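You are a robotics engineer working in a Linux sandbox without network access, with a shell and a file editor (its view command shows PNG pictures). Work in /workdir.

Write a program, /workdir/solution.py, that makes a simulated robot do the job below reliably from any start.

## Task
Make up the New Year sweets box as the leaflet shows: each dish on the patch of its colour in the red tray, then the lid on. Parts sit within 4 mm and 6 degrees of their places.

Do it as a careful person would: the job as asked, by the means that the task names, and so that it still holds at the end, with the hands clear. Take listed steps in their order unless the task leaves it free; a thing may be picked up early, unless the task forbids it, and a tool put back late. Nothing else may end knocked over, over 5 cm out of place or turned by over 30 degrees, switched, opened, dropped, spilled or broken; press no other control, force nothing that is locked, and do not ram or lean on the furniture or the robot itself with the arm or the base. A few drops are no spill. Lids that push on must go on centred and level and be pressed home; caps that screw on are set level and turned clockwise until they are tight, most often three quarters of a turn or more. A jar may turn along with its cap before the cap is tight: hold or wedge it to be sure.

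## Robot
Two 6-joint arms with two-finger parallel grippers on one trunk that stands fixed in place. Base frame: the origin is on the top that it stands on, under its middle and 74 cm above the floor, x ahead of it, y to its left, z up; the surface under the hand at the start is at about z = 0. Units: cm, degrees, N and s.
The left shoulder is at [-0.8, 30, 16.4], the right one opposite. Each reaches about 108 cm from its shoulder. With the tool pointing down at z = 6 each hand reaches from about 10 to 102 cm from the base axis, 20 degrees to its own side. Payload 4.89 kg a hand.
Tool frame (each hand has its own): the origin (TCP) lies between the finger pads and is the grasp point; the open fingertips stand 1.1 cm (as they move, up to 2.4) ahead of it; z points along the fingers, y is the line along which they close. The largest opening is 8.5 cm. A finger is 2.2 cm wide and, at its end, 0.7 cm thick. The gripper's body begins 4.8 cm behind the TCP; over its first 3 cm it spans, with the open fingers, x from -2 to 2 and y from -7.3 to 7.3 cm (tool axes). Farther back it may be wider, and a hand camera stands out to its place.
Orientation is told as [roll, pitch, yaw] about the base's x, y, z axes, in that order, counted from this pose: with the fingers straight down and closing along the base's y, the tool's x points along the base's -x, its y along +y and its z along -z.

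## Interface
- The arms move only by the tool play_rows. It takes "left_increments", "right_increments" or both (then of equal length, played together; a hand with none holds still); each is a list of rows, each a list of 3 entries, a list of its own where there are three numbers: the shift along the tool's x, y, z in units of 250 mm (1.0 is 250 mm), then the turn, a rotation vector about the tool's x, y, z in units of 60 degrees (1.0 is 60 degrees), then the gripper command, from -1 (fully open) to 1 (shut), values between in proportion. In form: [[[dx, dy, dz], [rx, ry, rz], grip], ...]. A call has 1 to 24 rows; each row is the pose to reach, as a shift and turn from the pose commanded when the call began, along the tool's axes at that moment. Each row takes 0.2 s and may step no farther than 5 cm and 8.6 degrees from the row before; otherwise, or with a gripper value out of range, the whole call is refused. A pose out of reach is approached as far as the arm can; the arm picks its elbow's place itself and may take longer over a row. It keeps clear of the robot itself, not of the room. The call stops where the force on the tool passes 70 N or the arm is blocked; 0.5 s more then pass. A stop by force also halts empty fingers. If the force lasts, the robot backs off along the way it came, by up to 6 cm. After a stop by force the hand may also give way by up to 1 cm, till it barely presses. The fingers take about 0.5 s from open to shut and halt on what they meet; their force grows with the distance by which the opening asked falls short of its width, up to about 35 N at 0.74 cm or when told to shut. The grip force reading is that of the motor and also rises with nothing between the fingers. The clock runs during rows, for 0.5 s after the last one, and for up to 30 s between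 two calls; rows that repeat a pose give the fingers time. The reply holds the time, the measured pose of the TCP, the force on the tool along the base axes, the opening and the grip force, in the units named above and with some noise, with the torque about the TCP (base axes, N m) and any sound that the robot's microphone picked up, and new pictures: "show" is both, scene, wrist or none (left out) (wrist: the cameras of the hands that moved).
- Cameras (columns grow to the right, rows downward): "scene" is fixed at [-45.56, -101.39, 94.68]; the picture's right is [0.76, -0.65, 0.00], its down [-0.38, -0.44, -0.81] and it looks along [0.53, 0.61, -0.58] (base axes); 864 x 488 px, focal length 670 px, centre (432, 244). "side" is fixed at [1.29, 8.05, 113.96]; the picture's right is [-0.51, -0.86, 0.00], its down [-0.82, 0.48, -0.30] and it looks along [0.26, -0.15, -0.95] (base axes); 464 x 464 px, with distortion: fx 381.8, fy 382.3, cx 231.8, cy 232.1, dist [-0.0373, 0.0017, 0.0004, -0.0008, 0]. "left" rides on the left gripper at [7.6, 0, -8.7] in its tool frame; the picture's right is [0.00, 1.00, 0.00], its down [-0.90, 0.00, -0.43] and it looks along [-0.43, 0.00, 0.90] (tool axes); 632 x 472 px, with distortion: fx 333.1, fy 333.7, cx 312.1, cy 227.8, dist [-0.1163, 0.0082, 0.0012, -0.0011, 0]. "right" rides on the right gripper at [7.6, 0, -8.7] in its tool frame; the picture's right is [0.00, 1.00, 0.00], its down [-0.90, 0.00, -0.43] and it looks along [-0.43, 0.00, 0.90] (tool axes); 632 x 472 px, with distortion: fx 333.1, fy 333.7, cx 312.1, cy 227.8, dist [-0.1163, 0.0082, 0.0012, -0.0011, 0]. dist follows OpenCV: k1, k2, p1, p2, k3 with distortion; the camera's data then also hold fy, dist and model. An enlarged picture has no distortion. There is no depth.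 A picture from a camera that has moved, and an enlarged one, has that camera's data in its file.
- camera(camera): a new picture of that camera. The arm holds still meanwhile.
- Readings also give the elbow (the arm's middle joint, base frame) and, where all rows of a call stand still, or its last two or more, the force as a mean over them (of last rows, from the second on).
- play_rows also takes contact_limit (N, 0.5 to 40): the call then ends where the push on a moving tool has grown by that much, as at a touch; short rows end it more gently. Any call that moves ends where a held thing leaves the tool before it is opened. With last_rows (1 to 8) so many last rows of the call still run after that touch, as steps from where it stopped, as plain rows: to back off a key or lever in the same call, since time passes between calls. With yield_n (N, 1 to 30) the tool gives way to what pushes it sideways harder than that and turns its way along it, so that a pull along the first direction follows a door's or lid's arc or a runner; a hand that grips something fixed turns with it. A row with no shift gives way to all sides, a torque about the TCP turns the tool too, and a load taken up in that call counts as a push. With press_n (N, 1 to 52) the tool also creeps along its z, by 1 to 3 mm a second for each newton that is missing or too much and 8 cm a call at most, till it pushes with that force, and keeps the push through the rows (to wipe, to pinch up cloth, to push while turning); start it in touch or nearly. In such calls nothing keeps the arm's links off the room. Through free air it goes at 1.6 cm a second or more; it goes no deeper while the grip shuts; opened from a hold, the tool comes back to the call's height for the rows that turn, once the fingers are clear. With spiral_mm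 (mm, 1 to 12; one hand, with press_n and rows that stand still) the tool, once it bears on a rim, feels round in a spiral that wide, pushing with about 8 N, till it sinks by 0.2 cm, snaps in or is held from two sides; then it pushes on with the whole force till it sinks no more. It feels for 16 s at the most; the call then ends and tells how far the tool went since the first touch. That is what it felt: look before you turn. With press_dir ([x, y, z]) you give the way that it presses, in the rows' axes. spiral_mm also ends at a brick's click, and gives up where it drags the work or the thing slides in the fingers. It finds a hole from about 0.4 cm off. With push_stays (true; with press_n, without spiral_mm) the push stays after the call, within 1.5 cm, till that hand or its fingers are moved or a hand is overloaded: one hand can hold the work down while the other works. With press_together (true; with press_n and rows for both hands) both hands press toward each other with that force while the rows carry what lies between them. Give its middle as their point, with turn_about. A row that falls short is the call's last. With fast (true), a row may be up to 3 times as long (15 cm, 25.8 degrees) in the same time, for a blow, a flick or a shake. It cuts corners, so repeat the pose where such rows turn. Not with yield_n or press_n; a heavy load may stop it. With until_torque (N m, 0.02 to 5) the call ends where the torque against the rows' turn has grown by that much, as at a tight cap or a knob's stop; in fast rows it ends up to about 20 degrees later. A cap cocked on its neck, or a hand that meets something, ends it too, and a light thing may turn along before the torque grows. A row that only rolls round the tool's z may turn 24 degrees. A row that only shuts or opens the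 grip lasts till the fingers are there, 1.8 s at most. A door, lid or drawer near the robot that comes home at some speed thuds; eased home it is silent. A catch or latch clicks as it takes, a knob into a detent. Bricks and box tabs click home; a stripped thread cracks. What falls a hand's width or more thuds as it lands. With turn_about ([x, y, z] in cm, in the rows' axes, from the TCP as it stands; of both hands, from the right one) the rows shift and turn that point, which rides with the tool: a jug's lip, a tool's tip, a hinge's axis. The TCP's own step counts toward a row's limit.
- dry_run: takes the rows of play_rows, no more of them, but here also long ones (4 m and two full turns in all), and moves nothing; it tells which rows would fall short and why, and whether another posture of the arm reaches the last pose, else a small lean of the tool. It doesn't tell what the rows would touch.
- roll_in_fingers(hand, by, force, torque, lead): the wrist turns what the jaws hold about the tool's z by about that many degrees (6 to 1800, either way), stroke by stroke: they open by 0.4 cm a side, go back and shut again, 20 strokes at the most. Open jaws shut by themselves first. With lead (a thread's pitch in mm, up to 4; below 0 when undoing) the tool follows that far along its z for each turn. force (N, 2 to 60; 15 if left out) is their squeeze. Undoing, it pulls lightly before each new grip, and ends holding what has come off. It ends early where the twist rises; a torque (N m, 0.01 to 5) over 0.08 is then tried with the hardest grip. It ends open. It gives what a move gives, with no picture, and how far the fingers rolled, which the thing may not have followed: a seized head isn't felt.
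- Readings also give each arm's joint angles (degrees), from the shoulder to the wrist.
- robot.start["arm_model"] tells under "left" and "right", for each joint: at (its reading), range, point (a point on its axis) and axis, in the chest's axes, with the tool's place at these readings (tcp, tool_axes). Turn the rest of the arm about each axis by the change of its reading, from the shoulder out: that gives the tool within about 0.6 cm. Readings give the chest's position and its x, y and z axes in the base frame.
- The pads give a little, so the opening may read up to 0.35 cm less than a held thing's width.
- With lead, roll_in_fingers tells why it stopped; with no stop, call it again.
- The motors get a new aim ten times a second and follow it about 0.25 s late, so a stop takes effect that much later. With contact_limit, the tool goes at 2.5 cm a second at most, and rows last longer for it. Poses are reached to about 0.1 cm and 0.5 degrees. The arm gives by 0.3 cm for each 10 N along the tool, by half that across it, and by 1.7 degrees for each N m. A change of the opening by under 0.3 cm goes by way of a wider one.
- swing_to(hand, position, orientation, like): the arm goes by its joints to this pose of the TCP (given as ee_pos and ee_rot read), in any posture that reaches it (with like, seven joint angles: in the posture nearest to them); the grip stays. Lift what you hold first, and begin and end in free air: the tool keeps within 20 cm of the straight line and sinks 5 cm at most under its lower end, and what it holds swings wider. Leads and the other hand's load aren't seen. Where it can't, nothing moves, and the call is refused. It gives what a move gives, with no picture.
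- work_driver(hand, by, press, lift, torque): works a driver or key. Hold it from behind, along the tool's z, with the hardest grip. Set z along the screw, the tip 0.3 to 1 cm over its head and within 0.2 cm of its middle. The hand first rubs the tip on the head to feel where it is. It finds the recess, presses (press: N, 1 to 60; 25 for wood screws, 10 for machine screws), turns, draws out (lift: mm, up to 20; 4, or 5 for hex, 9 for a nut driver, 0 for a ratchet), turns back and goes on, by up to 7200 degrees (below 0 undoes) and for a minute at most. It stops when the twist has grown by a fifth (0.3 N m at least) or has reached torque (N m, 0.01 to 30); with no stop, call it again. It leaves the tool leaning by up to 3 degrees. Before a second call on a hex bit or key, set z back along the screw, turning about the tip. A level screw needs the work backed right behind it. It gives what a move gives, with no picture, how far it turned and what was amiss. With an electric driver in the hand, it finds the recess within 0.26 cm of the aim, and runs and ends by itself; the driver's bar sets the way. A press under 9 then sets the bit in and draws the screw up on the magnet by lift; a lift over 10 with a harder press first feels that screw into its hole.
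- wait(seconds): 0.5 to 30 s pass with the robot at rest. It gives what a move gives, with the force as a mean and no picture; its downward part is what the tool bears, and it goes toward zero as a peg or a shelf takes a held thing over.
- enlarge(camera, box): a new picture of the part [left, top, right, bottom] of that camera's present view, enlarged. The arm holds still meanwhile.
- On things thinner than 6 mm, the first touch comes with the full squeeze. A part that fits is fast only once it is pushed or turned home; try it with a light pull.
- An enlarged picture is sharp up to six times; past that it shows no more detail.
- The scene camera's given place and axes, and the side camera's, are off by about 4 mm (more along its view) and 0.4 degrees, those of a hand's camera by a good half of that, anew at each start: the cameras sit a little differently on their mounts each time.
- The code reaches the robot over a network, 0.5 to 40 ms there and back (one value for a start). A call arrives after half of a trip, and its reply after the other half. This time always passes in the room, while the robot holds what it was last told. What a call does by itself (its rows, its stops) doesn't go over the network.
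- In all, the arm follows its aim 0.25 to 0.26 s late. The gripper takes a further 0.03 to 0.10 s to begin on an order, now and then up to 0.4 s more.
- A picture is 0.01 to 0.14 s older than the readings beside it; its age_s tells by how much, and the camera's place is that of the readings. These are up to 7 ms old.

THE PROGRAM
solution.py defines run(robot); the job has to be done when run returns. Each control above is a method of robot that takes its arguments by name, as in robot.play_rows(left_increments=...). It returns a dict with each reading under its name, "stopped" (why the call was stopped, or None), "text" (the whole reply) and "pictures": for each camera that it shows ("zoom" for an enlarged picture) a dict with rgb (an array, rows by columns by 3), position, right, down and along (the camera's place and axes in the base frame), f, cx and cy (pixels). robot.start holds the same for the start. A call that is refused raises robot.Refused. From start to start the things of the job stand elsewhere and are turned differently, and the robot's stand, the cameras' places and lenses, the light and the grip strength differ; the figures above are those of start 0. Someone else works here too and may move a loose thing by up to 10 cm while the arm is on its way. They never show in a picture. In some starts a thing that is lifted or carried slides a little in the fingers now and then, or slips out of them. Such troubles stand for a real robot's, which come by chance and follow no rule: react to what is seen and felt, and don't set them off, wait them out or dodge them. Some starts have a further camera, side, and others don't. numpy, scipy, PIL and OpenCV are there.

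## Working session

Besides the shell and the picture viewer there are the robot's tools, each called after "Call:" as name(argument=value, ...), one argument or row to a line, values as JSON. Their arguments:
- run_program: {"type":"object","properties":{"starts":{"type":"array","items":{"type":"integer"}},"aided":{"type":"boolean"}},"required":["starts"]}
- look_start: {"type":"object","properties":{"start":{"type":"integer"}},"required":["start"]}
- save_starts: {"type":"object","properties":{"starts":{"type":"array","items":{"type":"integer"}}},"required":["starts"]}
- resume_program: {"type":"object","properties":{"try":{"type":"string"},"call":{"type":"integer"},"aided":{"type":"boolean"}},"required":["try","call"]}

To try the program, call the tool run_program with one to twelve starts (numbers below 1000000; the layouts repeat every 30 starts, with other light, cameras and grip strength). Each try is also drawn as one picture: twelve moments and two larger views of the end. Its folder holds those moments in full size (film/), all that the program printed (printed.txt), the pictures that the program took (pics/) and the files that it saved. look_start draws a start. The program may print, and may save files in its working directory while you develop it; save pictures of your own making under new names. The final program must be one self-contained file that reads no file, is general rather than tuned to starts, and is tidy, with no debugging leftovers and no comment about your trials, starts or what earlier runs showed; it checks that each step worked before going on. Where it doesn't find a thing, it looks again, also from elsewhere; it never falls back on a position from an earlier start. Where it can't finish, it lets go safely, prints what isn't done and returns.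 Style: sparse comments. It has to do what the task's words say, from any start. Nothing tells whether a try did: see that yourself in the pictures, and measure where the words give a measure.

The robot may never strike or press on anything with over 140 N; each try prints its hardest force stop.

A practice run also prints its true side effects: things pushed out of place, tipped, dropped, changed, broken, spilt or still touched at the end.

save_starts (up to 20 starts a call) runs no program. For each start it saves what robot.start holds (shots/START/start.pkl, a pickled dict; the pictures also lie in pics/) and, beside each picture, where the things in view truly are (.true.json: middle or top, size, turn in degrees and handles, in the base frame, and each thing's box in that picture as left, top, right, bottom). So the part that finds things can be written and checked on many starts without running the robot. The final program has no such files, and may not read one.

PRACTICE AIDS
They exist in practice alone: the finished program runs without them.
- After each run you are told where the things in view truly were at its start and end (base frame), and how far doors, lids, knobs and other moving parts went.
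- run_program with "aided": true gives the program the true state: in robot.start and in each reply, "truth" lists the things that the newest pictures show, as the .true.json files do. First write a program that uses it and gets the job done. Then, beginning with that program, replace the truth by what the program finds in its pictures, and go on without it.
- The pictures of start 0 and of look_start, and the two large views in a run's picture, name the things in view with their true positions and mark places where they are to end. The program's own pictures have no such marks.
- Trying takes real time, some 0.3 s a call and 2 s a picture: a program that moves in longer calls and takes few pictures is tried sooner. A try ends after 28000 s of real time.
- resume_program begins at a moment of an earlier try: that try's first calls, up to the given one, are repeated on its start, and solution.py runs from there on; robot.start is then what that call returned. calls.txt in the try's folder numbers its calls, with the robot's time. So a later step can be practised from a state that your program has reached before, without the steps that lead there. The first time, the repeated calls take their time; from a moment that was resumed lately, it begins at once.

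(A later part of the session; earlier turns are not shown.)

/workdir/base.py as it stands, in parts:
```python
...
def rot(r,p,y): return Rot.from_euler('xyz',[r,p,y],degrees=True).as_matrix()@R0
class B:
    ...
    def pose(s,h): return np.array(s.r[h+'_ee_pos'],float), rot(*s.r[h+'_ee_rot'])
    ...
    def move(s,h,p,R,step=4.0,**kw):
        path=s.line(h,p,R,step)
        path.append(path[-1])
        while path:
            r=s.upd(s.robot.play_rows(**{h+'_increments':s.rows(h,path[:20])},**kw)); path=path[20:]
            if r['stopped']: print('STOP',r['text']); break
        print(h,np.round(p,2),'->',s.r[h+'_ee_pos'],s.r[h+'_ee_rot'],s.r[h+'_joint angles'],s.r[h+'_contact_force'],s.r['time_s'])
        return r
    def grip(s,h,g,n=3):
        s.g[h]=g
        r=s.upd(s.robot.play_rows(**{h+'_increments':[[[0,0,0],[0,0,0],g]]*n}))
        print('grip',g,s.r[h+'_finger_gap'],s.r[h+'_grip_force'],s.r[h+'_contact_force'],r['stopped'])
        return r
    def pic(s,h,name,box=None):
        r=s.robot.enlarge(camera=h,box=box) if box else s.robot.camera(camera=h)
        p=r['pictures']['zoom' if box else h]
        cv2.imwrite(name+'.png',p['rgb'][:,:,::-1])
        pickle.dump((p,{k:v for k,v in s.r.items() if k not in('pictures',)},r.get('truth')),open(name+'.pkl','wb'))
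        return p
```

```bash
cd /workdir; sed "s/, 'truth'.*//" runs/006_start3/printed.txt | head -40; python3 -c "
import cv2,numpy as np
a=[cv2.imread(f'runs/006_start3/a{n}.png') for n in range(9)]
m=np.vstack([np.hstack(a[i:i+3]) for i in (0,3,6)])
cv2.imwrite('pics/v.png',m)"
```

```text
left [58.44 26.2  38.  ] -> [58.49, 26.48, 38.07] [0.0, 0.0, 0.0] [2.3, 5.4, 0.0, 79.3, 84.8, 90.0, 2.3] [-0.7, -0.6, -1.2] 1.6
right [ 51.96 -21.18  38.  ] -> [52.15, -21.09, 37.89] [0.0, 0.0, 0.0] [9.0, -0.3, 0.0, 85.6, 85.4, 90.0, 9.0] [0.7, 0.2, 0.7] 3.0
right [ 45 -45  38] -> [44.82, -45.21, 38.32] [0.1, 0.0, 0.0] [-24.9, -16.7, 0.0, 98.8, 82.1, 89.9, -24.9] [0.4, -0.2, -0.3] 5.1
left [36  2 38] -> [36.12, 1.73, 38.06] [0.0, -0.1, 0.0] [37.8, -0.8, 0.0, 85.8, 85.1, 90.1, 37.8] [0.1, -1.0, 1.0] 7.7
left [32  2 12] -> [31.65, 2.07, 11.81] [0.0, 0.0, 0.0] [40.9, 4.9, 0.0, 120.6, 125.5, 90.0, 40.9] [0.7, 0.5, -0.4] 9.9
left [32  2 12] -> [32.18, 1.91, 12.07] [-0.3, 0.0, -90.0] [40.5, 5.2, 0.0, 119.7, 124.7, 89.8, -49.5] [0.9, 0.8, 0.2] 13.2
left [32  2 12] -> [31.98, 2.02, 12.03] [-0.1, -0.1, 0.0] [40.7, 4.9, 0.0, 120.2, 125.3, 90.0, 40.6] [-0.2, -0.8, -0.1] 16.4
left [32  2 12] -> [32.0, 2.02, 11.93] [0.0, -0.1, 89.9] [40.7, 5.1, 0.0, 120.1, 125.1, 90.1, 130.6] [-0.1, -0.2, -0.8] 19.5
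left [41.7 22.6 12. ] -> [41.69, 22.61, 12.03] [0.0, 0.1, 0.2] [9.2, -5.1, 0.0, 130.0, 124.8, 90.0, 9.4] [-0.5, 0.3, -0.6] 22.8
left [41.7 22.6  8. ] -> [41.49, 22.67, 7.92] [-0.2, -0.2, -7.1] [9.1, -0.8, 0.0, 134.0, 133.4, 89.8, 2.0] [-0.3, 0.0, -0.9] 24.0
left [41.7 22.6 20. ] -> [41.85, 22.32, 20.2] [0.3, -0.1, 0.1] [9.8, -10.9, 0.0, 121.4, 110.5, 90.3, 9.9] [-0.2, 0.0, 0.2] 25.6
[24.3 22.8  3. ] 0 {'stopped': None, 'text': 'every row is in reach', 'every row is in reach': ''
[24.3 22.8  3. ] -90 {'stopped': None, 'text': 'every row is in reach', 'every row is in reach': ''
[22.7 32.5  3. ] 0 {'stopped': None, 'text': "left hand would fall short: row 2 (row 2: the arm would meet the robot's body; short by 11.9 cm and 0.0 degrees; no clear posture reaches the last pose from here; it does with the tool turned by [11.0, 11.0, 0.0] degrees about the base axes)", 'left hand would fall short': "row 2 (row 2: the arm would meet the robot's body; short by 11.9 cm and 0.0 degrees; no clear posture reaches the last pose from here; it does with the tool turned by [11.0, 11.0, 0.0] degrees about the base axes)"
[22.7 32.5  3. ] -90 {'stopped': None, 'text': "left hand would fall short: row 2 (row 2: the arm would meet the robot's body; short by 16.9 cm and 0.0 degrees; no clear posture reaches the last pose from here; it does with the tool turned by [0.0, 15.0, 0.0] degrees about the base axes)", 'left hand would fall short': "row 2 (row 2: the arm would meet the robot's body; short by 16.9 cm and 0.0 degrees; no clear posture reaches the last pose from here; it does with the tool turned by [0.0, 15.0, 0.0] degrees about the base axes)"
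[20.  34.6  3. ] 0 {'stopped': None, 'text': "left hand would fall short: row 1, 2 (row 1: the arm would meet the robot's body; short by 1.2 cm and 0.0 degrees; no clear posture reaches the last pose from here; it does with the tool turned by [0.0, 30.0, 0.0] degrees about the base axes)", 'left hand would fall short': "row 1, 2 (row 1: the arm would meet the robot's body; short by 1.2 cm and 0.0 degrees; no clear posture reaches the last pose from here; it does with the tool turned by [0.0, 30.0, 0.0] degrees about the base axes)"
[20.  34.6  3. ] -90 {'stopped': None, 'text': "left hand would fall short: row 1, 2 (row 1: the arm would meet the robot's body; short by 3.5 cm and 12.0 degrees; no clear posture reaches the last pose from here; it does with the tool turned by [0.0, 30.0, 0.0] degrees about the base axes)", 'left hand would fall short': "row 1, 2 (row 1: the arm would meet the robot's body; short by 3.5 cm and 12.0 degrees; no clear posture reaches the last pose from here; it does with the tool turned by [0.0, 30.0, 0.0] degrees about the base axes)"
[11.2 26.7  3. ] 0 {'stopped': None, 'text': "left hand would fall short: row 1, 2 (row 1: the arm would meet the robot's body; short by 0.9 cm and 0.0 degrees; no clear posture reaches the last pose from here; it does with the tool turned by [21.0, 21.0, 0.0] degrees about the base axes)", 'left hand would fall short': "row 1, 2 (row 1: the arm would meet the robot's body; short by 0.9 cm and 0.0 degrees; no clear posture reaches the last pose from here; it does with the tool turned by [21.0, 21.0, 0.0] degrees about the base axes)"
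[11.2 26.7  3. ] -90 {'stopped': None, 'text': "left hand would fall short: row 1, 2 (row 1: the arm would meet the robot's body; short by 5.3 cm and 16.0 degrees; no clear posture reaches the last pose from here; it does with the tool turned by [21.0, 21.0, 0.0] degrees about the base axes)", 'left hand would fall short': "row 1, 2 (row 1: the arm would meet the robot's body; short by 5.3 cm and 16.0 degrees; no clear posture reaches the last pose from here; it does with the tool turned by [21.0, 21.0, 0.0] degrees about the base axes)"
[ 2.4 19.9  3. ] 0 {'stopped': None, 'text': "left hand would fall short: row 2 (row 2: the arm would meet the robot's body; short by 2.6 cm and 0.0 degrees; no clear posture reaches the last pose from here; it does with the tool turned by [11.0, 11.0, 0.0] degrees about the base axes)", 'left hand would fall short': "row 2 (row 2: the arm would meet the robot's body; short by 2.6 cm and 0.0 degrees; no clear posture reaches the last pose from here; it does with the tool turned by [11.0, 11.0, 0.0] degrees about the base axes)"
[ 2.4 19.9  3. ] -90 {'stopped': None, 'text': "left hand would fall short: row 2 (row 2: the arm would meet the robot's body; short by 2.7 cm and 0.0 degrees; no clear posture reaches the last pose from here; it does with the tool turned by [11.0, 11.0, 0.0] degrees about the base axes)", 'left hand would fall short': "row 2 (row 2: the arm would meet the robot's body; short by 2.7 cm and 0.0 degrees; no clear posture reaches the last pose from here; it does with the tool turned by [11.0, 11.0, 0.0] degrees about the base axes)"
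[11.  2.  3.] 0 {'stopped': None, 'text': 'every row is in reach', 'every row is in reach': ''
[11.  2.  3.] -90 {'stopped': None, 'text': 'every row is in reach', 'every row is in reach': ''
[ 19.4 -27.6   3. ] 0 {'stopped': None, 'text': 'left hand would fall short: row 1, 2 (row 1: the arm would meet the other arm; short by 4.8 cm and 0.0 degrees; no clear posture reaches the last pose from here)', 'left hand would fall short': 'row 1, 2 (row 1: the arm would meet the other arm; short by 4.8 cm and 0.0 degrees; no clear posture reaches the last pose from here)'
[ 19.4 -27.6   3. ] -90 {'stopped': None, 'text': 'left hand would fall short: row 1, 2 (row 1: the arm would meet the other arm; short by 8.5 cm and 14.0 degrees; no clear posture reaches the last pose from here)', 'left hand would fall short': 'row 1, 2 (row 1: the arm would meet the other arm; short by 8.5 cm and 14.0 degrees; no clear posture reaches the last pose from here)'
[ 20. -43.   3.] 0 {'stopped': None, 'text': 'left hand would fall short: row 2 (row 2: the arm would meet the other arm; short by 13.3 cm and 0.0 degrees; no clear posture reaches the last pose from here)', 'left hand would fall short': 'row 2 (row 2: the arm would meet the other arm; short by 13.3 cm and 0.0 degrees; no clear posture reaches the last pose from here)'
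[ 20. -43.   3.] -90 {'stopped': None, 'text': 'left hand would fall short: row 1, 2 (row 1: the arm would meet the other arm; short by 17.1 cm and 22.0 degrees; no clear posture reaches the last pose from here)', 'left hand would fall short': 'row 1, 2 (row 1: the arm would meet the other arm; short by 17.1 cm and 22.0 degrees; no clear posture reaches the last pose from here)'
[  0. -13.   3.] 0 {'stopped': None, 'text': 'left hand would fall short: row 1, 2 (row 1: the arm would meet the other arm; short by 1.1 cm and 0.0 degrees; no clear posture reaches the last pose from here; it does with the tool turned by [0.0, 15.0, 0.0] degrees about the base axes)', 'left hand would fall short': 'row 1, 2 (row 1: the arm would meet the other arm; short by 1.1 cm and 0.0 degrees; no clear posture reaches the last pose from here; it does with the tool turned by [0.0, 15.0, 0.0] degrees about the base axes)'
[  0. -13.   3.] -90 {'stopped': None, 'text': 'left hand would fall short: row 1, 2 (row 1: the arm would meet the other arm; short by 1.1 cm and 2.0 degrees; no clear posture reaches the last pose from here; it does with the tool turned by [0.0, 15.0, 0.0] degrees about the base axes)', 'left hand would fall short': 'row 1, 2 (row 1: the arm would meet the other arm; short by 1.1 cm and 2.0 degrees; no clear posture reaches the last pose from here; it does with the tool turned by [0.0, 15.0, 0.0] degrees about the base axes)'
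right [ 42.5 -24.   18. ] -> [42.39, -24.09, 17.75] [0.0, 0.0, 0.0] [6.9, -10.0, 0.0, 124.5, 114.6, 90.0, 6.9] [0.5, -0.2, -0.1] 28.6
right [ 26.8 -16.4  12. ] -> [26.9, -16.57, 12.24] [0.0, 0.0, 0.0] [26.6, -18.5, 0.0, 139.6, 121.2, 90.0, 26.6] [-0.4, 0.3, -0.3] 30.4
right [ 20 -15  25] -> [20.02, -14.67, 24.79] [0.3, 0.1, -60.1] [37.0, -30.4, 0.0, 126.4, 96.3, 90.0, 97.1] [0.0, 0.1, 0.3] 32.9
time_s: 32.9
left_ee_pos: [41.86, 22.31, 20.18]
left_ee_rot: [0.3, 0.0, 0.1]
left_contact_force: [-0.2, -0.4, 0.1]
left_moment: [0.02, 0.02, 0.03]
left_finger_gap: 8.51
left_grip_force: 0.0
left_joint angles: [9.8, -10.8, 0.0, 121.4, 110.5, 90.3, 9.9]
```

View /workdir/pics/v.png

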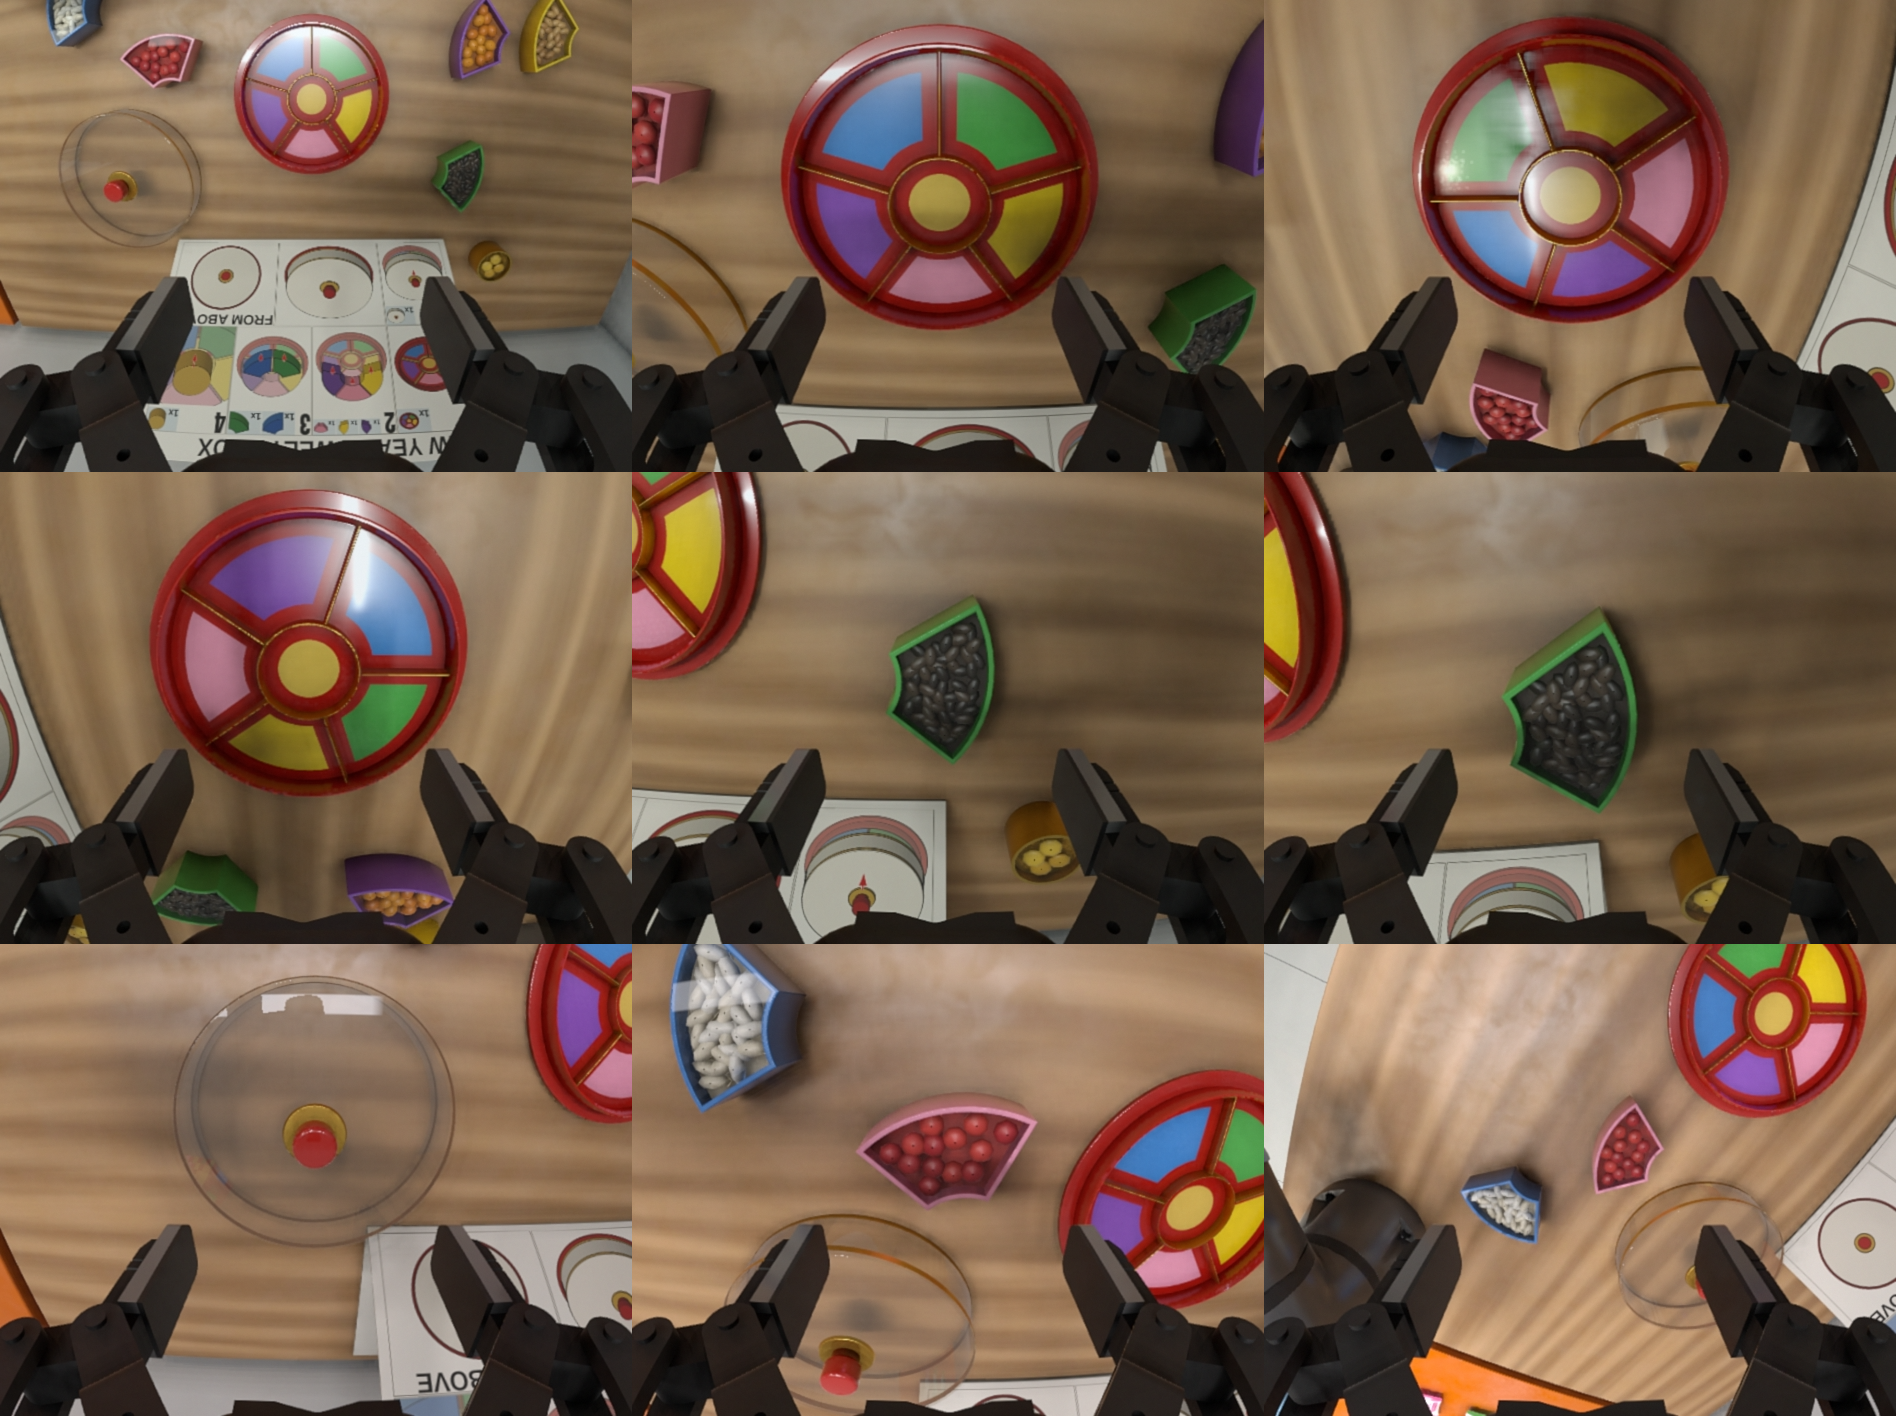

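```bash
cd /workdir; cat > ut.py <<'E'
import numpy as np, cv2, pickle
def load(f): return pickle.load(open(f,'rb'))
def proj(c,P):
    P=np.asarray(P,float); d=P-c['position']
    z=d@c['along']; x=d@c['right']/z; y=d@c['down']/z
    if c.get('dist') is not None:
        k1,k2,p1,p2,k3=c['dist']; r=x*x+y*y; s=1+r*(k1+r*(k2+r*k3))
        x,y=x*s+2*p1*x*y+p2*(r+2*x*x), y*s+p1*(r+2*y*y)+2*p2*x*y
    return np.stack([c['f']*x+c['cx'],c.get('fy',c['f'])*y+c['cy']],-1)
def rect(c,cen,z,yaw=0,half=12,ppc=40,grid=True):
    n=int(2*half*ppc); u=(np.arange(n)-n/2)/ppc
    X,Y=np.meshgrid(u,-u); a=np.radians(yaw)
    P=np.stack([cen[0]+X*np.cos(a)-Y*np.sin(a),cen[1]+X*np.sin(a)+Y*np.cos(a),X*0+z],-1)
    m=proj(c,P).astype(np.float32)
    im=cv2.remap(c['rgb'][:,:,::-1].copy(),m[...,0],m[...,1],cv2.INTER_CUBIC)
    if grid:
        for i in range(-int(half),int(half)+1):
            for j in range(-int(half),int(half)+1):
                cv2.circle(im,(int(n/2+i*ppc),int(n/2+j*ppc)),3 if i==0 or j==0 else 1,(255,255,255),-1)
    return im
E
cat > e2.py <<'E'
def go(b,h,p,R):
    b.move(h,p,R)
    for i in range(2): b.move(h,p,R)
def run(robot):
    b=B(robot)
    for h in('left','right'):
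        p,R=b.pose(h); b.move(h,[p[0],p[1],38],R)
    b.move('right',[45,-45,38],rot(0,0,0))
    b.move('left',[36,2,38],rot(0,0,0))
    go(b,'left',[36,2,14],rot(0,0,0))
    b.pic('left','t0')
    b.pic('left','t1',[200,20,420,190])
    go(b,'left',[26,2,10],rot(0,-20,0))
    b.pic('left','t2')
    b.pic('left','t3',[200,20,420,190])
    b.pic('left','t4',[200,170,420,340])
    go(b,'left',[46,22.6,10],rot(0,0,-7))
    b.pic('left','g0')
    b.pic('left','g1',[200,20,420,240])
    b.grip('left',-0.6)
    go(b,'left',[41.7,23.1,10],rot(0,0,-7))
    b.pic('left','g2')
    go(b,'left',[41.7,23.1,3.8],rot(0,0,-7))
    b.pic('left','g3')
    for g in (-0.4,-0.3,-0.2,0,1): b.grip('left',g,4)
    b.pic('left','g4')
    go(b,'left',[41.7,23.1,10],rot(0,0,-7))
    b.pic('left','g5')
    print(b.r['truth'][2])
    print(robot.wait(seconds=1)['text'])
    b.move('left',[41.7,23.1,3.9],rot(0,0,-7))
    b.grip('left',-1)
    b.move('left',[41.7,23.1,15],rot(0,0,-7))
    b.move('left',[48,31,15],rot(0,0,0))
    go(b,'left',[60,30.9,10],rot(0,0,0))
    b.pic('left','c0')
    b.pic('left','c1',[230,60,400,230])
    b.move('left',[50,35,30],rot(0,0,0))
    b.move('right',[42.5,-30,30],rot(0,0,0))
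    go(b,'right',[45,-24,14],rot(0,0,0))
    b.pic('right','l0')
    b.move('right',[35,-24,14],rot(0,0,0))
    go(b,'right',[30,-24,13],rot(0,-30,0))
    b.pic('right','l1')
    b.pic('right','l2',[230,120,400,290])
E
cat base.py e2.py > solution.py
```

```text
(no output)
```

Call:
run_program(
  starts=[3],
  aided=true,
)

```text
start 3: the program ran to its end; ended at 60 s after 61 calls; force stops 0; side effects: none; picture: runs/007_start3/film.png
truly, at the start (base frame, cm): pink petal dish middle [26.8, -16.4, 1.9], turned -170.0 degrees; yellow petal dish middle [22.7, 32.5, 1.9], turned -99.0 degrees; green petal dish middle [41.7, 22.6, 1.9], turned 83.0 degrees; blue petal dish middle [19.4, -27.6, 1.9], turned -101.0 degrees; purple petal dish middle [24.3, 22.8, 1.9], turned -101.0 degrees; round centre dish middle [56.1, 30.9, 1.9], turned -161.0 degrees; gift tray lid middle [42.5, -24.0, 3.6], turned -90.0 degrees; leaflet middle [62.4, 2.0, 13.3], turned -90.0 degrees; round gift tray middle [32.0, 2.0, 1.1], turned -90.0 degrees
truly, at the end (base frame, cm): pink petal dish middle [26.8, -16.4, 1.9], turned -170.0 degrees; yellow petal dish middle [22.7, 32.5, 1.9], turned -99.0 degrees; green petal dish middle [41.9, 22.9, 1.9], turned 81.0 degrees; blue petal dish middle [19.4, -27.6, 1.9], turned -101.0 degrees; purple petal dish middle [24.3, 22.8, 1.9], turned -101.0 degrees; round centre dish middle [56.1, 30.9, 1.9], turned -161.0 degrees; gift tray lid middle [42.5, -24.0, 3.6], turned -90.0 degrees; round gift tray middle [32.0, 2.0, 1.1], turned -90.0 degrees; leaflet middle [62.4, 2.0, 13.3], turned -90.0 degrees
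orce: 24.4
left_joint angles: [8.5, -3.3, 0.0, 132.2, 128.9, 90.0, 1.8]
left_elbow: [3.57, 41.62, 58.53]
right_ee_pos: [44.81, -45.19, 38.31]
right_ee_rot: [0.0, 0.0, 0.0]
right_contact_force: [0.4, 0.7, -0.4]
right_mean force: [-0.03, 0.07, -0.18]
right_moment: [0.0, 0.0, -0.02]
right_finger_gap: 8.51
right_grip_force: 0.0
right_joint angles: [-24.9, -16.8, 0.0, 98.8, 82.1, 90.0, -24.9]
right_elbow: [-4.88, -36.25, 56.93]
chest position: [-0.01, -0.0, 16.41]
chest axes: [[1.0, 0.0, 0.0], [0.0, 1.0, 0.0], [0.0, 0.0, 1.0]]
left [41.7 23.1  3.9] -> [41.79, 23.09, 3.89] [0.0, 0.0, -7.2] [8.5, 5.0, 0.0, 136.3, 141.4, 90.0, 1.3] [0.5, 0.3, -0.5] 40.2
grip -1 8.53 0.1 [-0.3, 0.5, -0.2] None
left [41.7 23.1 15. ] -> [41.6, 23.06, 15.05] [0.0, 0.0, -7.2] [8.6, -8.3, 0.0, 127.6, 119.3, 90.0, 1.4] [-0.1, 0.6, -1.1] 42.9
left [48 31 15] -> [47.92, 31.39, 14.89] [0.1, 0.0, -0.1] [-3.8, -3.7, 0.0, 123.9, 120.2, 90.1, -3.9] [0.4, 0.5, -0.5] 44.3
left [60.  30.9 10. ] -> [60.13, 30.65, 9.89] [0.1, 0.0, 0.4] [-2.2, 16.4, 0.0, 109.8, 126.1, 90.0, -1.7] [0.0, 0.1, 0.2] 45.8
left [60.  30.9 10. ] -> [59.87, 30.92, 10.06] [0.0, -0.1, -0.1] [-2.5, 15.8, 0.0, 110.2, 126.1, 90.0, -2.5] [0.0, 0.2, -0.6] 46.8
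left [60.  30.9 10. ] -> [60.0, 30.96, 10.04] [0.0, -0.1, -0.1] [-2.5, 16.0, 0.0, 110.0, 126.1, 90.0, -2.6] [0.4, -0.3, -0.1] 47.7
left [50 35 30] -> [50.47, 35.01, 30.13] [-0.2, 0.2, -0.1] [-8.5, -8.0, 0.0, 104.0, 95.8, 89.8, -8.6] [0.2, 1.1, 0.2] 49.8
right [ 42.5 -30.   30. ] -> [42.57, -29.97, 29.88] [0.0, 0.0, 0.0] [-2.1, -17.8, 0.0, 111.9, 94.1, 90.0, -2.1] [0.3, -1.1, -0.1] 51.6
right [ 45 -24  14] -> [45.1, -24.0, 13.82] [0.0, 0.1, 0.0] [6.6, -3.1, 0.0, 125.1, 122.0, 90.0, 6.6] [-0.7, -0.5, 0.1] 53.3
right [ 45 -24  14] -> [44.97, -23.94, 13.98] [0.0, 0.0, 0.0] [6.7, -3.4, 0.0, 125.2, 121.8, 90.0, 6.7] [-0.6, -0.5, -0.4] 54.3
right [ 45 -24  14] -> [44.93, -24.02, 13.96] [0.0, 0.0, 0.0] [6.6, -3.5, 0.0, 125.3, 121.8, 90.0, 6.6] [0.2, -0.8, 0.1] 55.2
right [ 35 -24  14] -> [34.61, -24.17, 13.81] [0.0, -0.1, 0.0] [8.5, -18.6, 0.0, 137.0, 118.6, 90.0, 8.5] [-0.1, -0.1, 0.2] 56.6
right [ 30 -24  13] -> [30.22, -23.92, 13.21] [0.3, -29.9, -0.1] [17.8, -34.6, 0.0, 158.7, 152.8, 98.6, 15.7] [0.6, -0.4, -0.3] 58.2
right [ 30 -24  13] -> [30.15, -23.88, 13.24] [0.2, -29.8, -0.1] [18.1, -34.7, 0.0, 158.7, 152.7, 98.7, 15.9] [0.0, -0.5, -0.6] 59.1
right [ 30 -24  13] -> [30.15, -23.88, 13.24] [0.2, -29.8, -0.1] [18.1, -34.7, 0.0, 158.7, 152.7, 98.7, 15.9] [-0.8, -1.1, 0.0] 59.9
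```

```bash
cd /workdir; grep -v '^right\|^left_\|^chest' runs/007_start3/printed.txt | cut -c1-200 | head -40; python3 -c "
import cv2,numpy as np
a=[cv2.imread(f'runs/007_start3/{n}.png') for n in 't2 t3 t4 g1 g3 g4 c1 l1 l2'.split()]
print([x.shape for x in a])
a=[cv2.copyMakeBorder(x,0,max(0,632-x.shape[0]),0,max(0,632-x.shape[1]),0)[:480] for x in a]
m=np.vstack([np.hstack(a[i:i+3]) for i in (0,3,6)])
cv2.imwrite('pics/v.png',m)"
```

```text
left [58.44 26.2  38.  ] -> [58.47, 26.44, 38.05] [0.0, 0.0, 0.0] [2.4, 5.4, 0.0, 79.4, 84.8, 90.0, 2.4] [-0.7, -0.6, -1.2] 1.6
left [36  2 38] -> [36.13, 1.77, 38.08] [0.0, 0.0, 0.0] [37.7, -0.8, 0.0, 85.8, 85.0, 90.1, 37.7] [0.2, -1.1, 0.8] 7.6
left [36  2 14] -> [35.76, 2.04, 13.81] [0.0, 0.0, 0.0] [37.7, 6.3, 0.0, 115.5, 121.8, 90.0, 37.7] [-0.2, 0.4, -0.2] 9.8
left [36  2 14] -> [36.03, 2.0, 14.11] [0.0, 0.0, 0.0] [37.5, 6.3, 0.0, 115.0, 121.3, 90.0, 37.6] [0.1, 0.2, -0.7] 10.7
left [36  2 14] -> [36.04, 2.0, 14.01] [0.0, 0.0, 0.0] [37.6, 6.4, 0.0, 115.0, 121.5, 90.0, 37.6] [-0.7, 0.0, -1.0] 11.7
left [26  2 10] -> [26.08, 2.17, 10.24] [-0.3, -20.1, 0.3] [54.6, 2.7, 0.0, 132.8, 147.7, 106.1, 53.1] [-0.1, 0.5, -0.9] 13.2
left [26  2 10] -> [25.96, 1.83, 9.91] [0.4, -19.8, -0.5] [55.1, 3.6, 0.0, 132.3, 147.3, 106.3, 53.0] [-0.8, -1.1, 0.5] 14.1
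left [26  2 10] -> [25.89, 2.0, 10.01] [-0.3, -20.0, 0.2] [55.0, 3.1, 0.0, 132.9, 148.0, 106.1, 53.4] [-1.3, -0.3, 0.3] 15.1
left [46.  22.6 10. ] -> [45.88, 22.49, 9.85] [0.0, -0.1, -6.9] [8.5, 2.6, 0.0, 126.7, 129.4, 90.0, 1.7] [-0.5, -0.3, 0.3] 17.6
left [46.  22.6 10. ] -> [46.05, 22.61, 10.04] [0.1, -0.2, -6.8] [8.4, 2.5, 0.0, 126.4, 129.2, 90.1, 1.5] [0.0, -1.3, 0.2] 18.6
left [46.  22.6 10. ] -> [46.04, 22.61, 10.02] [0.3, 0.3, -7.3] [8.4, 2.8, 0.0, 126.1, 128.5, 90.3, 1.1] [-0.8, -0.1, -0.7] 19.5
grip -0.6 6.83 0.1 [0.1, 0.1, 0.7] None
left [41.7 23.1 10. ] -> [41.79, 23.27, 9.84] [-0.3, -0.2, -6.8] [8.0, -3.2, 0.0, 132.4, 129.4, 89.7, 1.2] [0.2, 0.1, -0.2] 22.1
left [41.7 23.1 10. ] -> [41.8, 23.07, 10.02] [0.0, 0.0, -7.1] [8.6, -3.1, 0.0, 132.0, 129.0, 90.0, 1.4] [-0.4, 0.7, 0.0] 23.1
left [41.7 23.1 10. ] -> [41.79, 23.07, 10.02] [0.0, 0.0, -7.1] [8.6, -3.1, 0.0, 132.0, 129.0, 90.0, 1.4] [0.3, -1.3, -0.4] 24.0
left [41.7 23.1  3.8] -> [41.75, 23.32, 3.78] [0.0, 0.0, -7.2] [8.2, 5.0, 0.0, 136.6, 141.6, 90.0, 1.0] [-0.3, 0.1, 1.1] 25.2
left [41.7 23.1  3.8] -> [41.58, 22.98, 3.9] [0.0, 0.0, -6.6] [8.7, 4.9, 0.0, 136.6, 141.4, 90.0, 2.1] [0.2, -0.4, -0.5] 26.2
left [41.7 23.1  3.8] -> [41.63, 23.07, 3.77] [0.0, 0.0, -7.2] [8.6, 5.0, 0.0, 136.6, 141.6, 90.0, 1.4] [-0.1, 0.5, 0.7] 27.1
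grip -0.4 5.91 0.1 [-0.4, -0.7, -0.4] None
grip -0.3 5.62 1.3 [-0.4, 0.9, 0.6] None
grip -0.2 5.62 12.0 [-0.7, -1.0, 0.6] None
grip 0 5.62 25.0 [0.1, -0.2, 1.2] None
grip 1 5.62 25.2 [0.6, 0.4, -0.1] None
left [41.7 23.1 10. ] -> [41.71, 22.82, 9.98] [0.0, 0.0, -7.1] [8.9, -3.0, 0.0, 132.0, 129.0, 90.0, 1.8] [0.4, 0.6, -0.8] 35.5
left [41.7 23.1 10. ] -> [41.66, 23.14, 10.06] [0.0, 0.0, -7.1] [8.5, -3.4, 0.0, 132.2, 128.8, 90.0, 1.3] [0.5, -0.1, -0.5] 36.5
left [41.7 23.1 10. ] -> [41.66, 23.14, 10.02] [0.0, 0.0, -6.6] [8.5, -3.3, 0.0, 132.2, 128.9, 90.0, 1.8] [0.2, -0.7, 0.1] 37.5
{'name': 'green petal dish', 'centre': [41.8, 23.0, 8.1], 'size': [5.9, 9.9, 3.8], 'yaw': 82.0, 'tilt': 0, 'foot_top_z': [6.2, 10.0]}
time_s: 39.1
left [41.7 23.1  3.9] -> [41.79, 23.09, 3.89] [0.0, 0.0, -7.2] [8.5, 5.0, 0.0, 136.3, 141.4, 90.0, 1.3] [0.5, 0.3, -0.5] 40.2
grip -1 8.53 0.1 [-0.3, 0.5, -0.2] None
left [41.7 23.1 15. ] -> [41.6, 23.06, 15.05] [0.0, 0.0, -7.2] [8.6, -8.3, 0.0, 127.6, 119.3, 90.0, 1.4] [-0.1, 0.6, -1.1] 42.9
left [48 31 15] -> [47.92, 31.39, 14.89] [0.1, 0.0, -0.1] [-3.8, -3.7, 0.0, 123.9, 120.2, 90.1, -3.9] [0.4, 0.5, -0.5] 44.3
left [60.  30.9 10. ] -> [60.13, 30.65, 9.89] [0.1, 0.0, 0.4] [-2.2, 16.4, 0.0, 109.8, 126.1, 90.0, -1.7] [0.0, 0.1, 0.2] 45.8
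left [60.  30.9 10. ] -> [59.87, 30.92, 10.06] [0.0, -0.1, -0.1] [-2.5, 15.8, 0.0, 110.2, 126.1, 90.0, -2.5] [0.0, 0.2, -0.6] 46.8
left [60.  30.9 10. ] -> [60.0, 30.96, 10.04] [0.0, -0.1, -0.1] [-2.5, 16.0, 0.0, 110.0, 126.1, 90.0, -2.6] [0.4, -0.3, -0.1] 47.7
left [50 35 30] -> [50.47, 35.01, 30.13] [-0.2, 0.2, -0.1] [-8.5, -8.0, 0.0, 104.0, 95.8, 89.8, -8.6] [0.2, 1.1, 0.2] 49.8
[(472, 632, 3), (472, 632, 3), (472, 632, 3), (472, 632, 3), (472, 632, 3), (472, 632, 3), (472, 632, 3), (472, 632, 3), (472, 632, 3)]
```

View /workdir/pics/v.png

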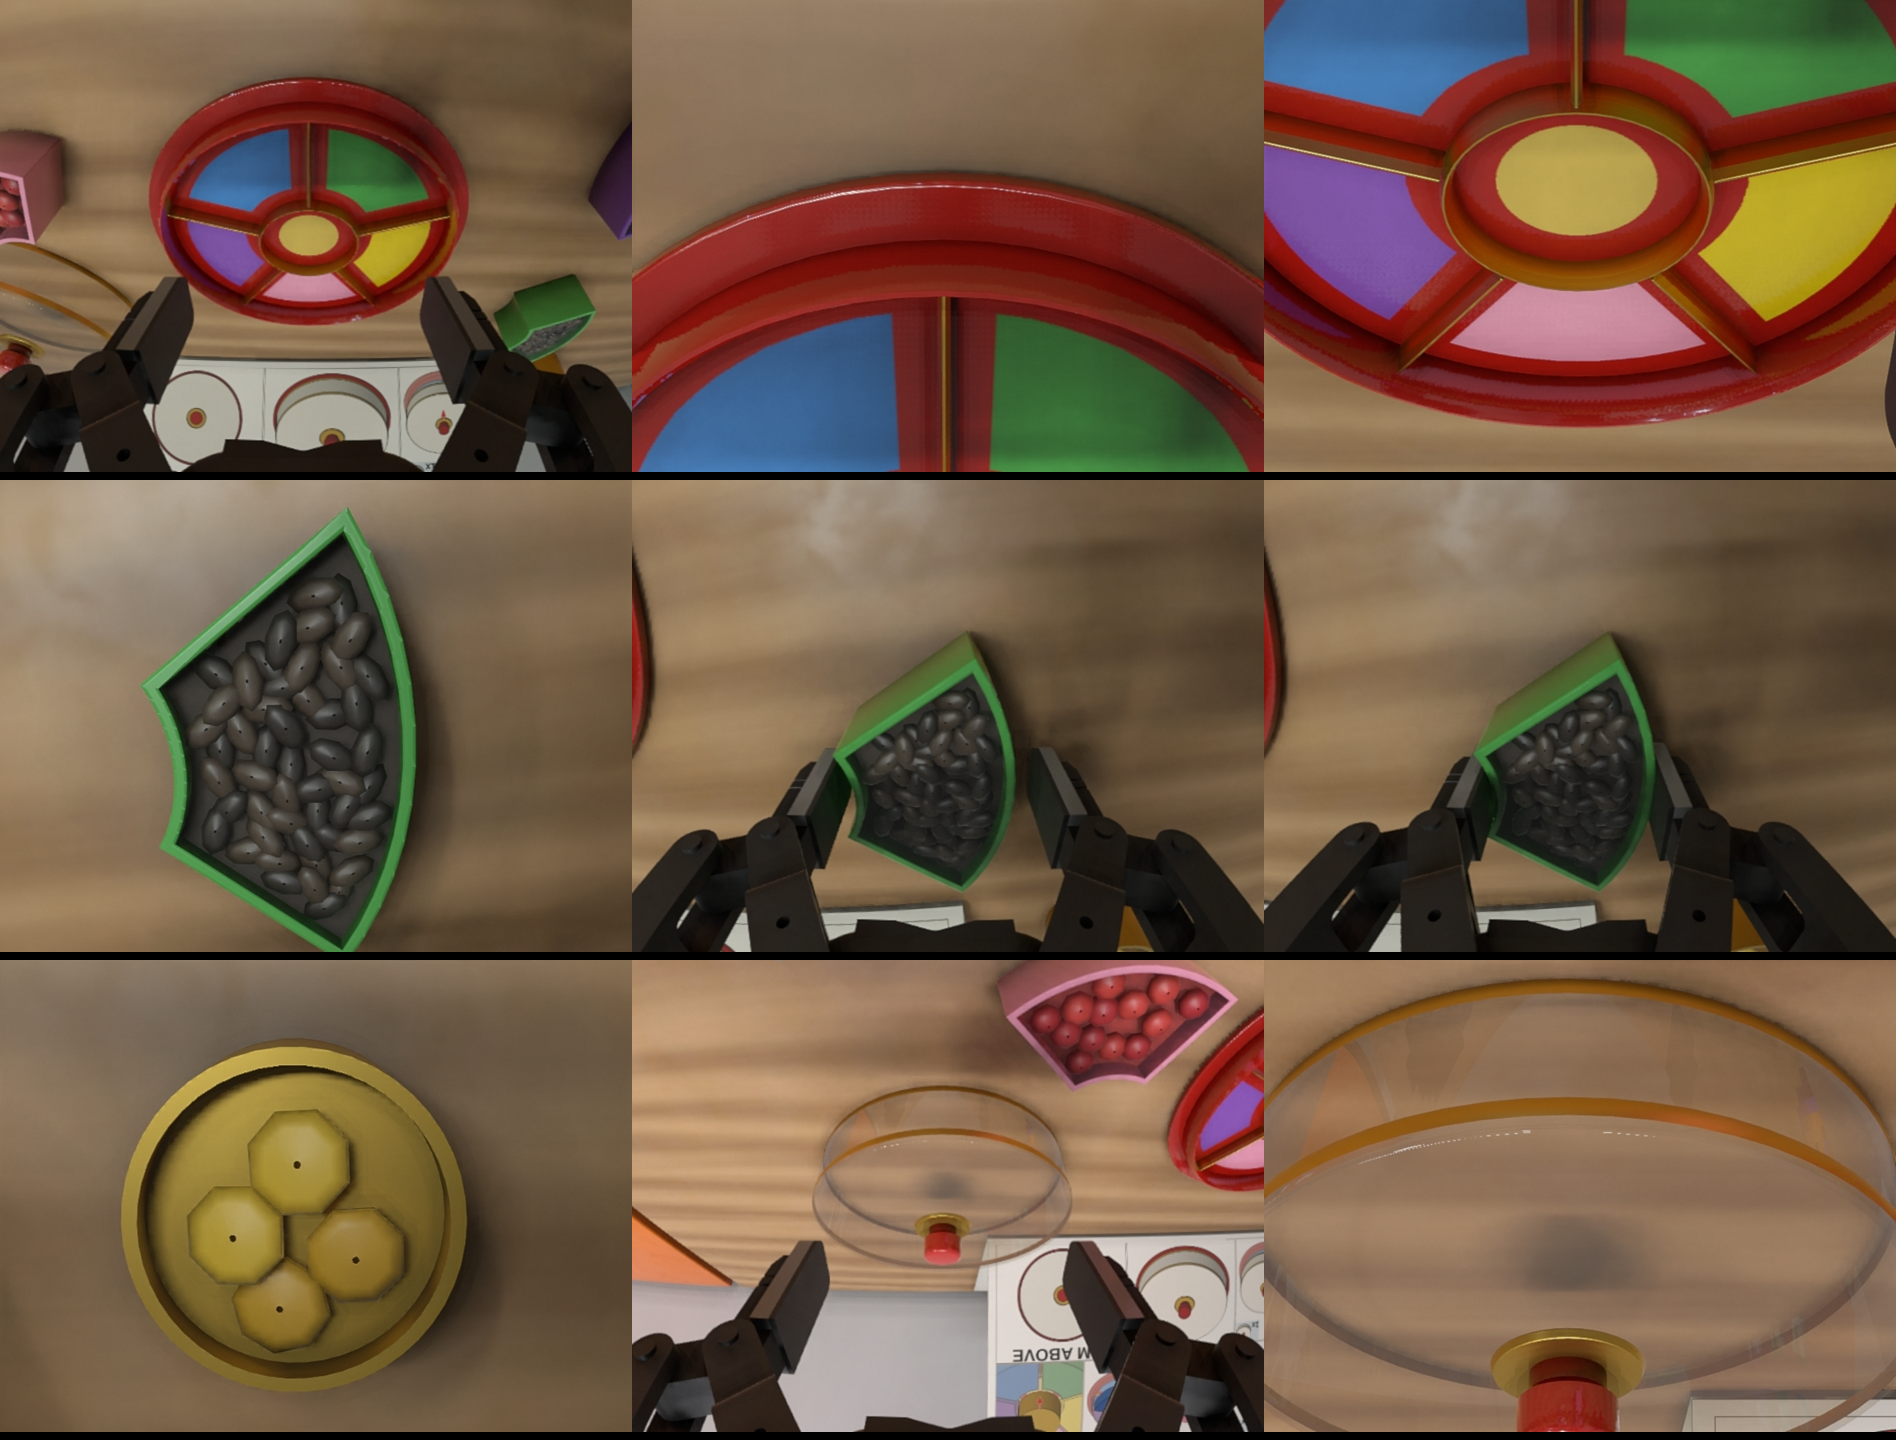

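```bash
cd /workdir; cat > m1.py <<'E'
from ut import *
D='runs/007_start3/'
ims=[]
for n,cen,z,yaw,half,ppc in (('g1',(41.7,22.6),3.8,83,6,75),('c1',(56.1,30.9),3.8,0,6,75),('t0',(32,2),0.4,0,11.25,40),('t0',(32,2),2.2,0,11.25,40)):
    c=load(D+n+'.pkl')[0]
    ims.append(rect(c,cen,z,yaw,half,ppc))
cv2.imwrite('pics/v.png',np.vstack([np.hstack(ims[:2]),np.hstack(ims[2:])]))
E
python3 m1.py
```

```text
(no output)
```

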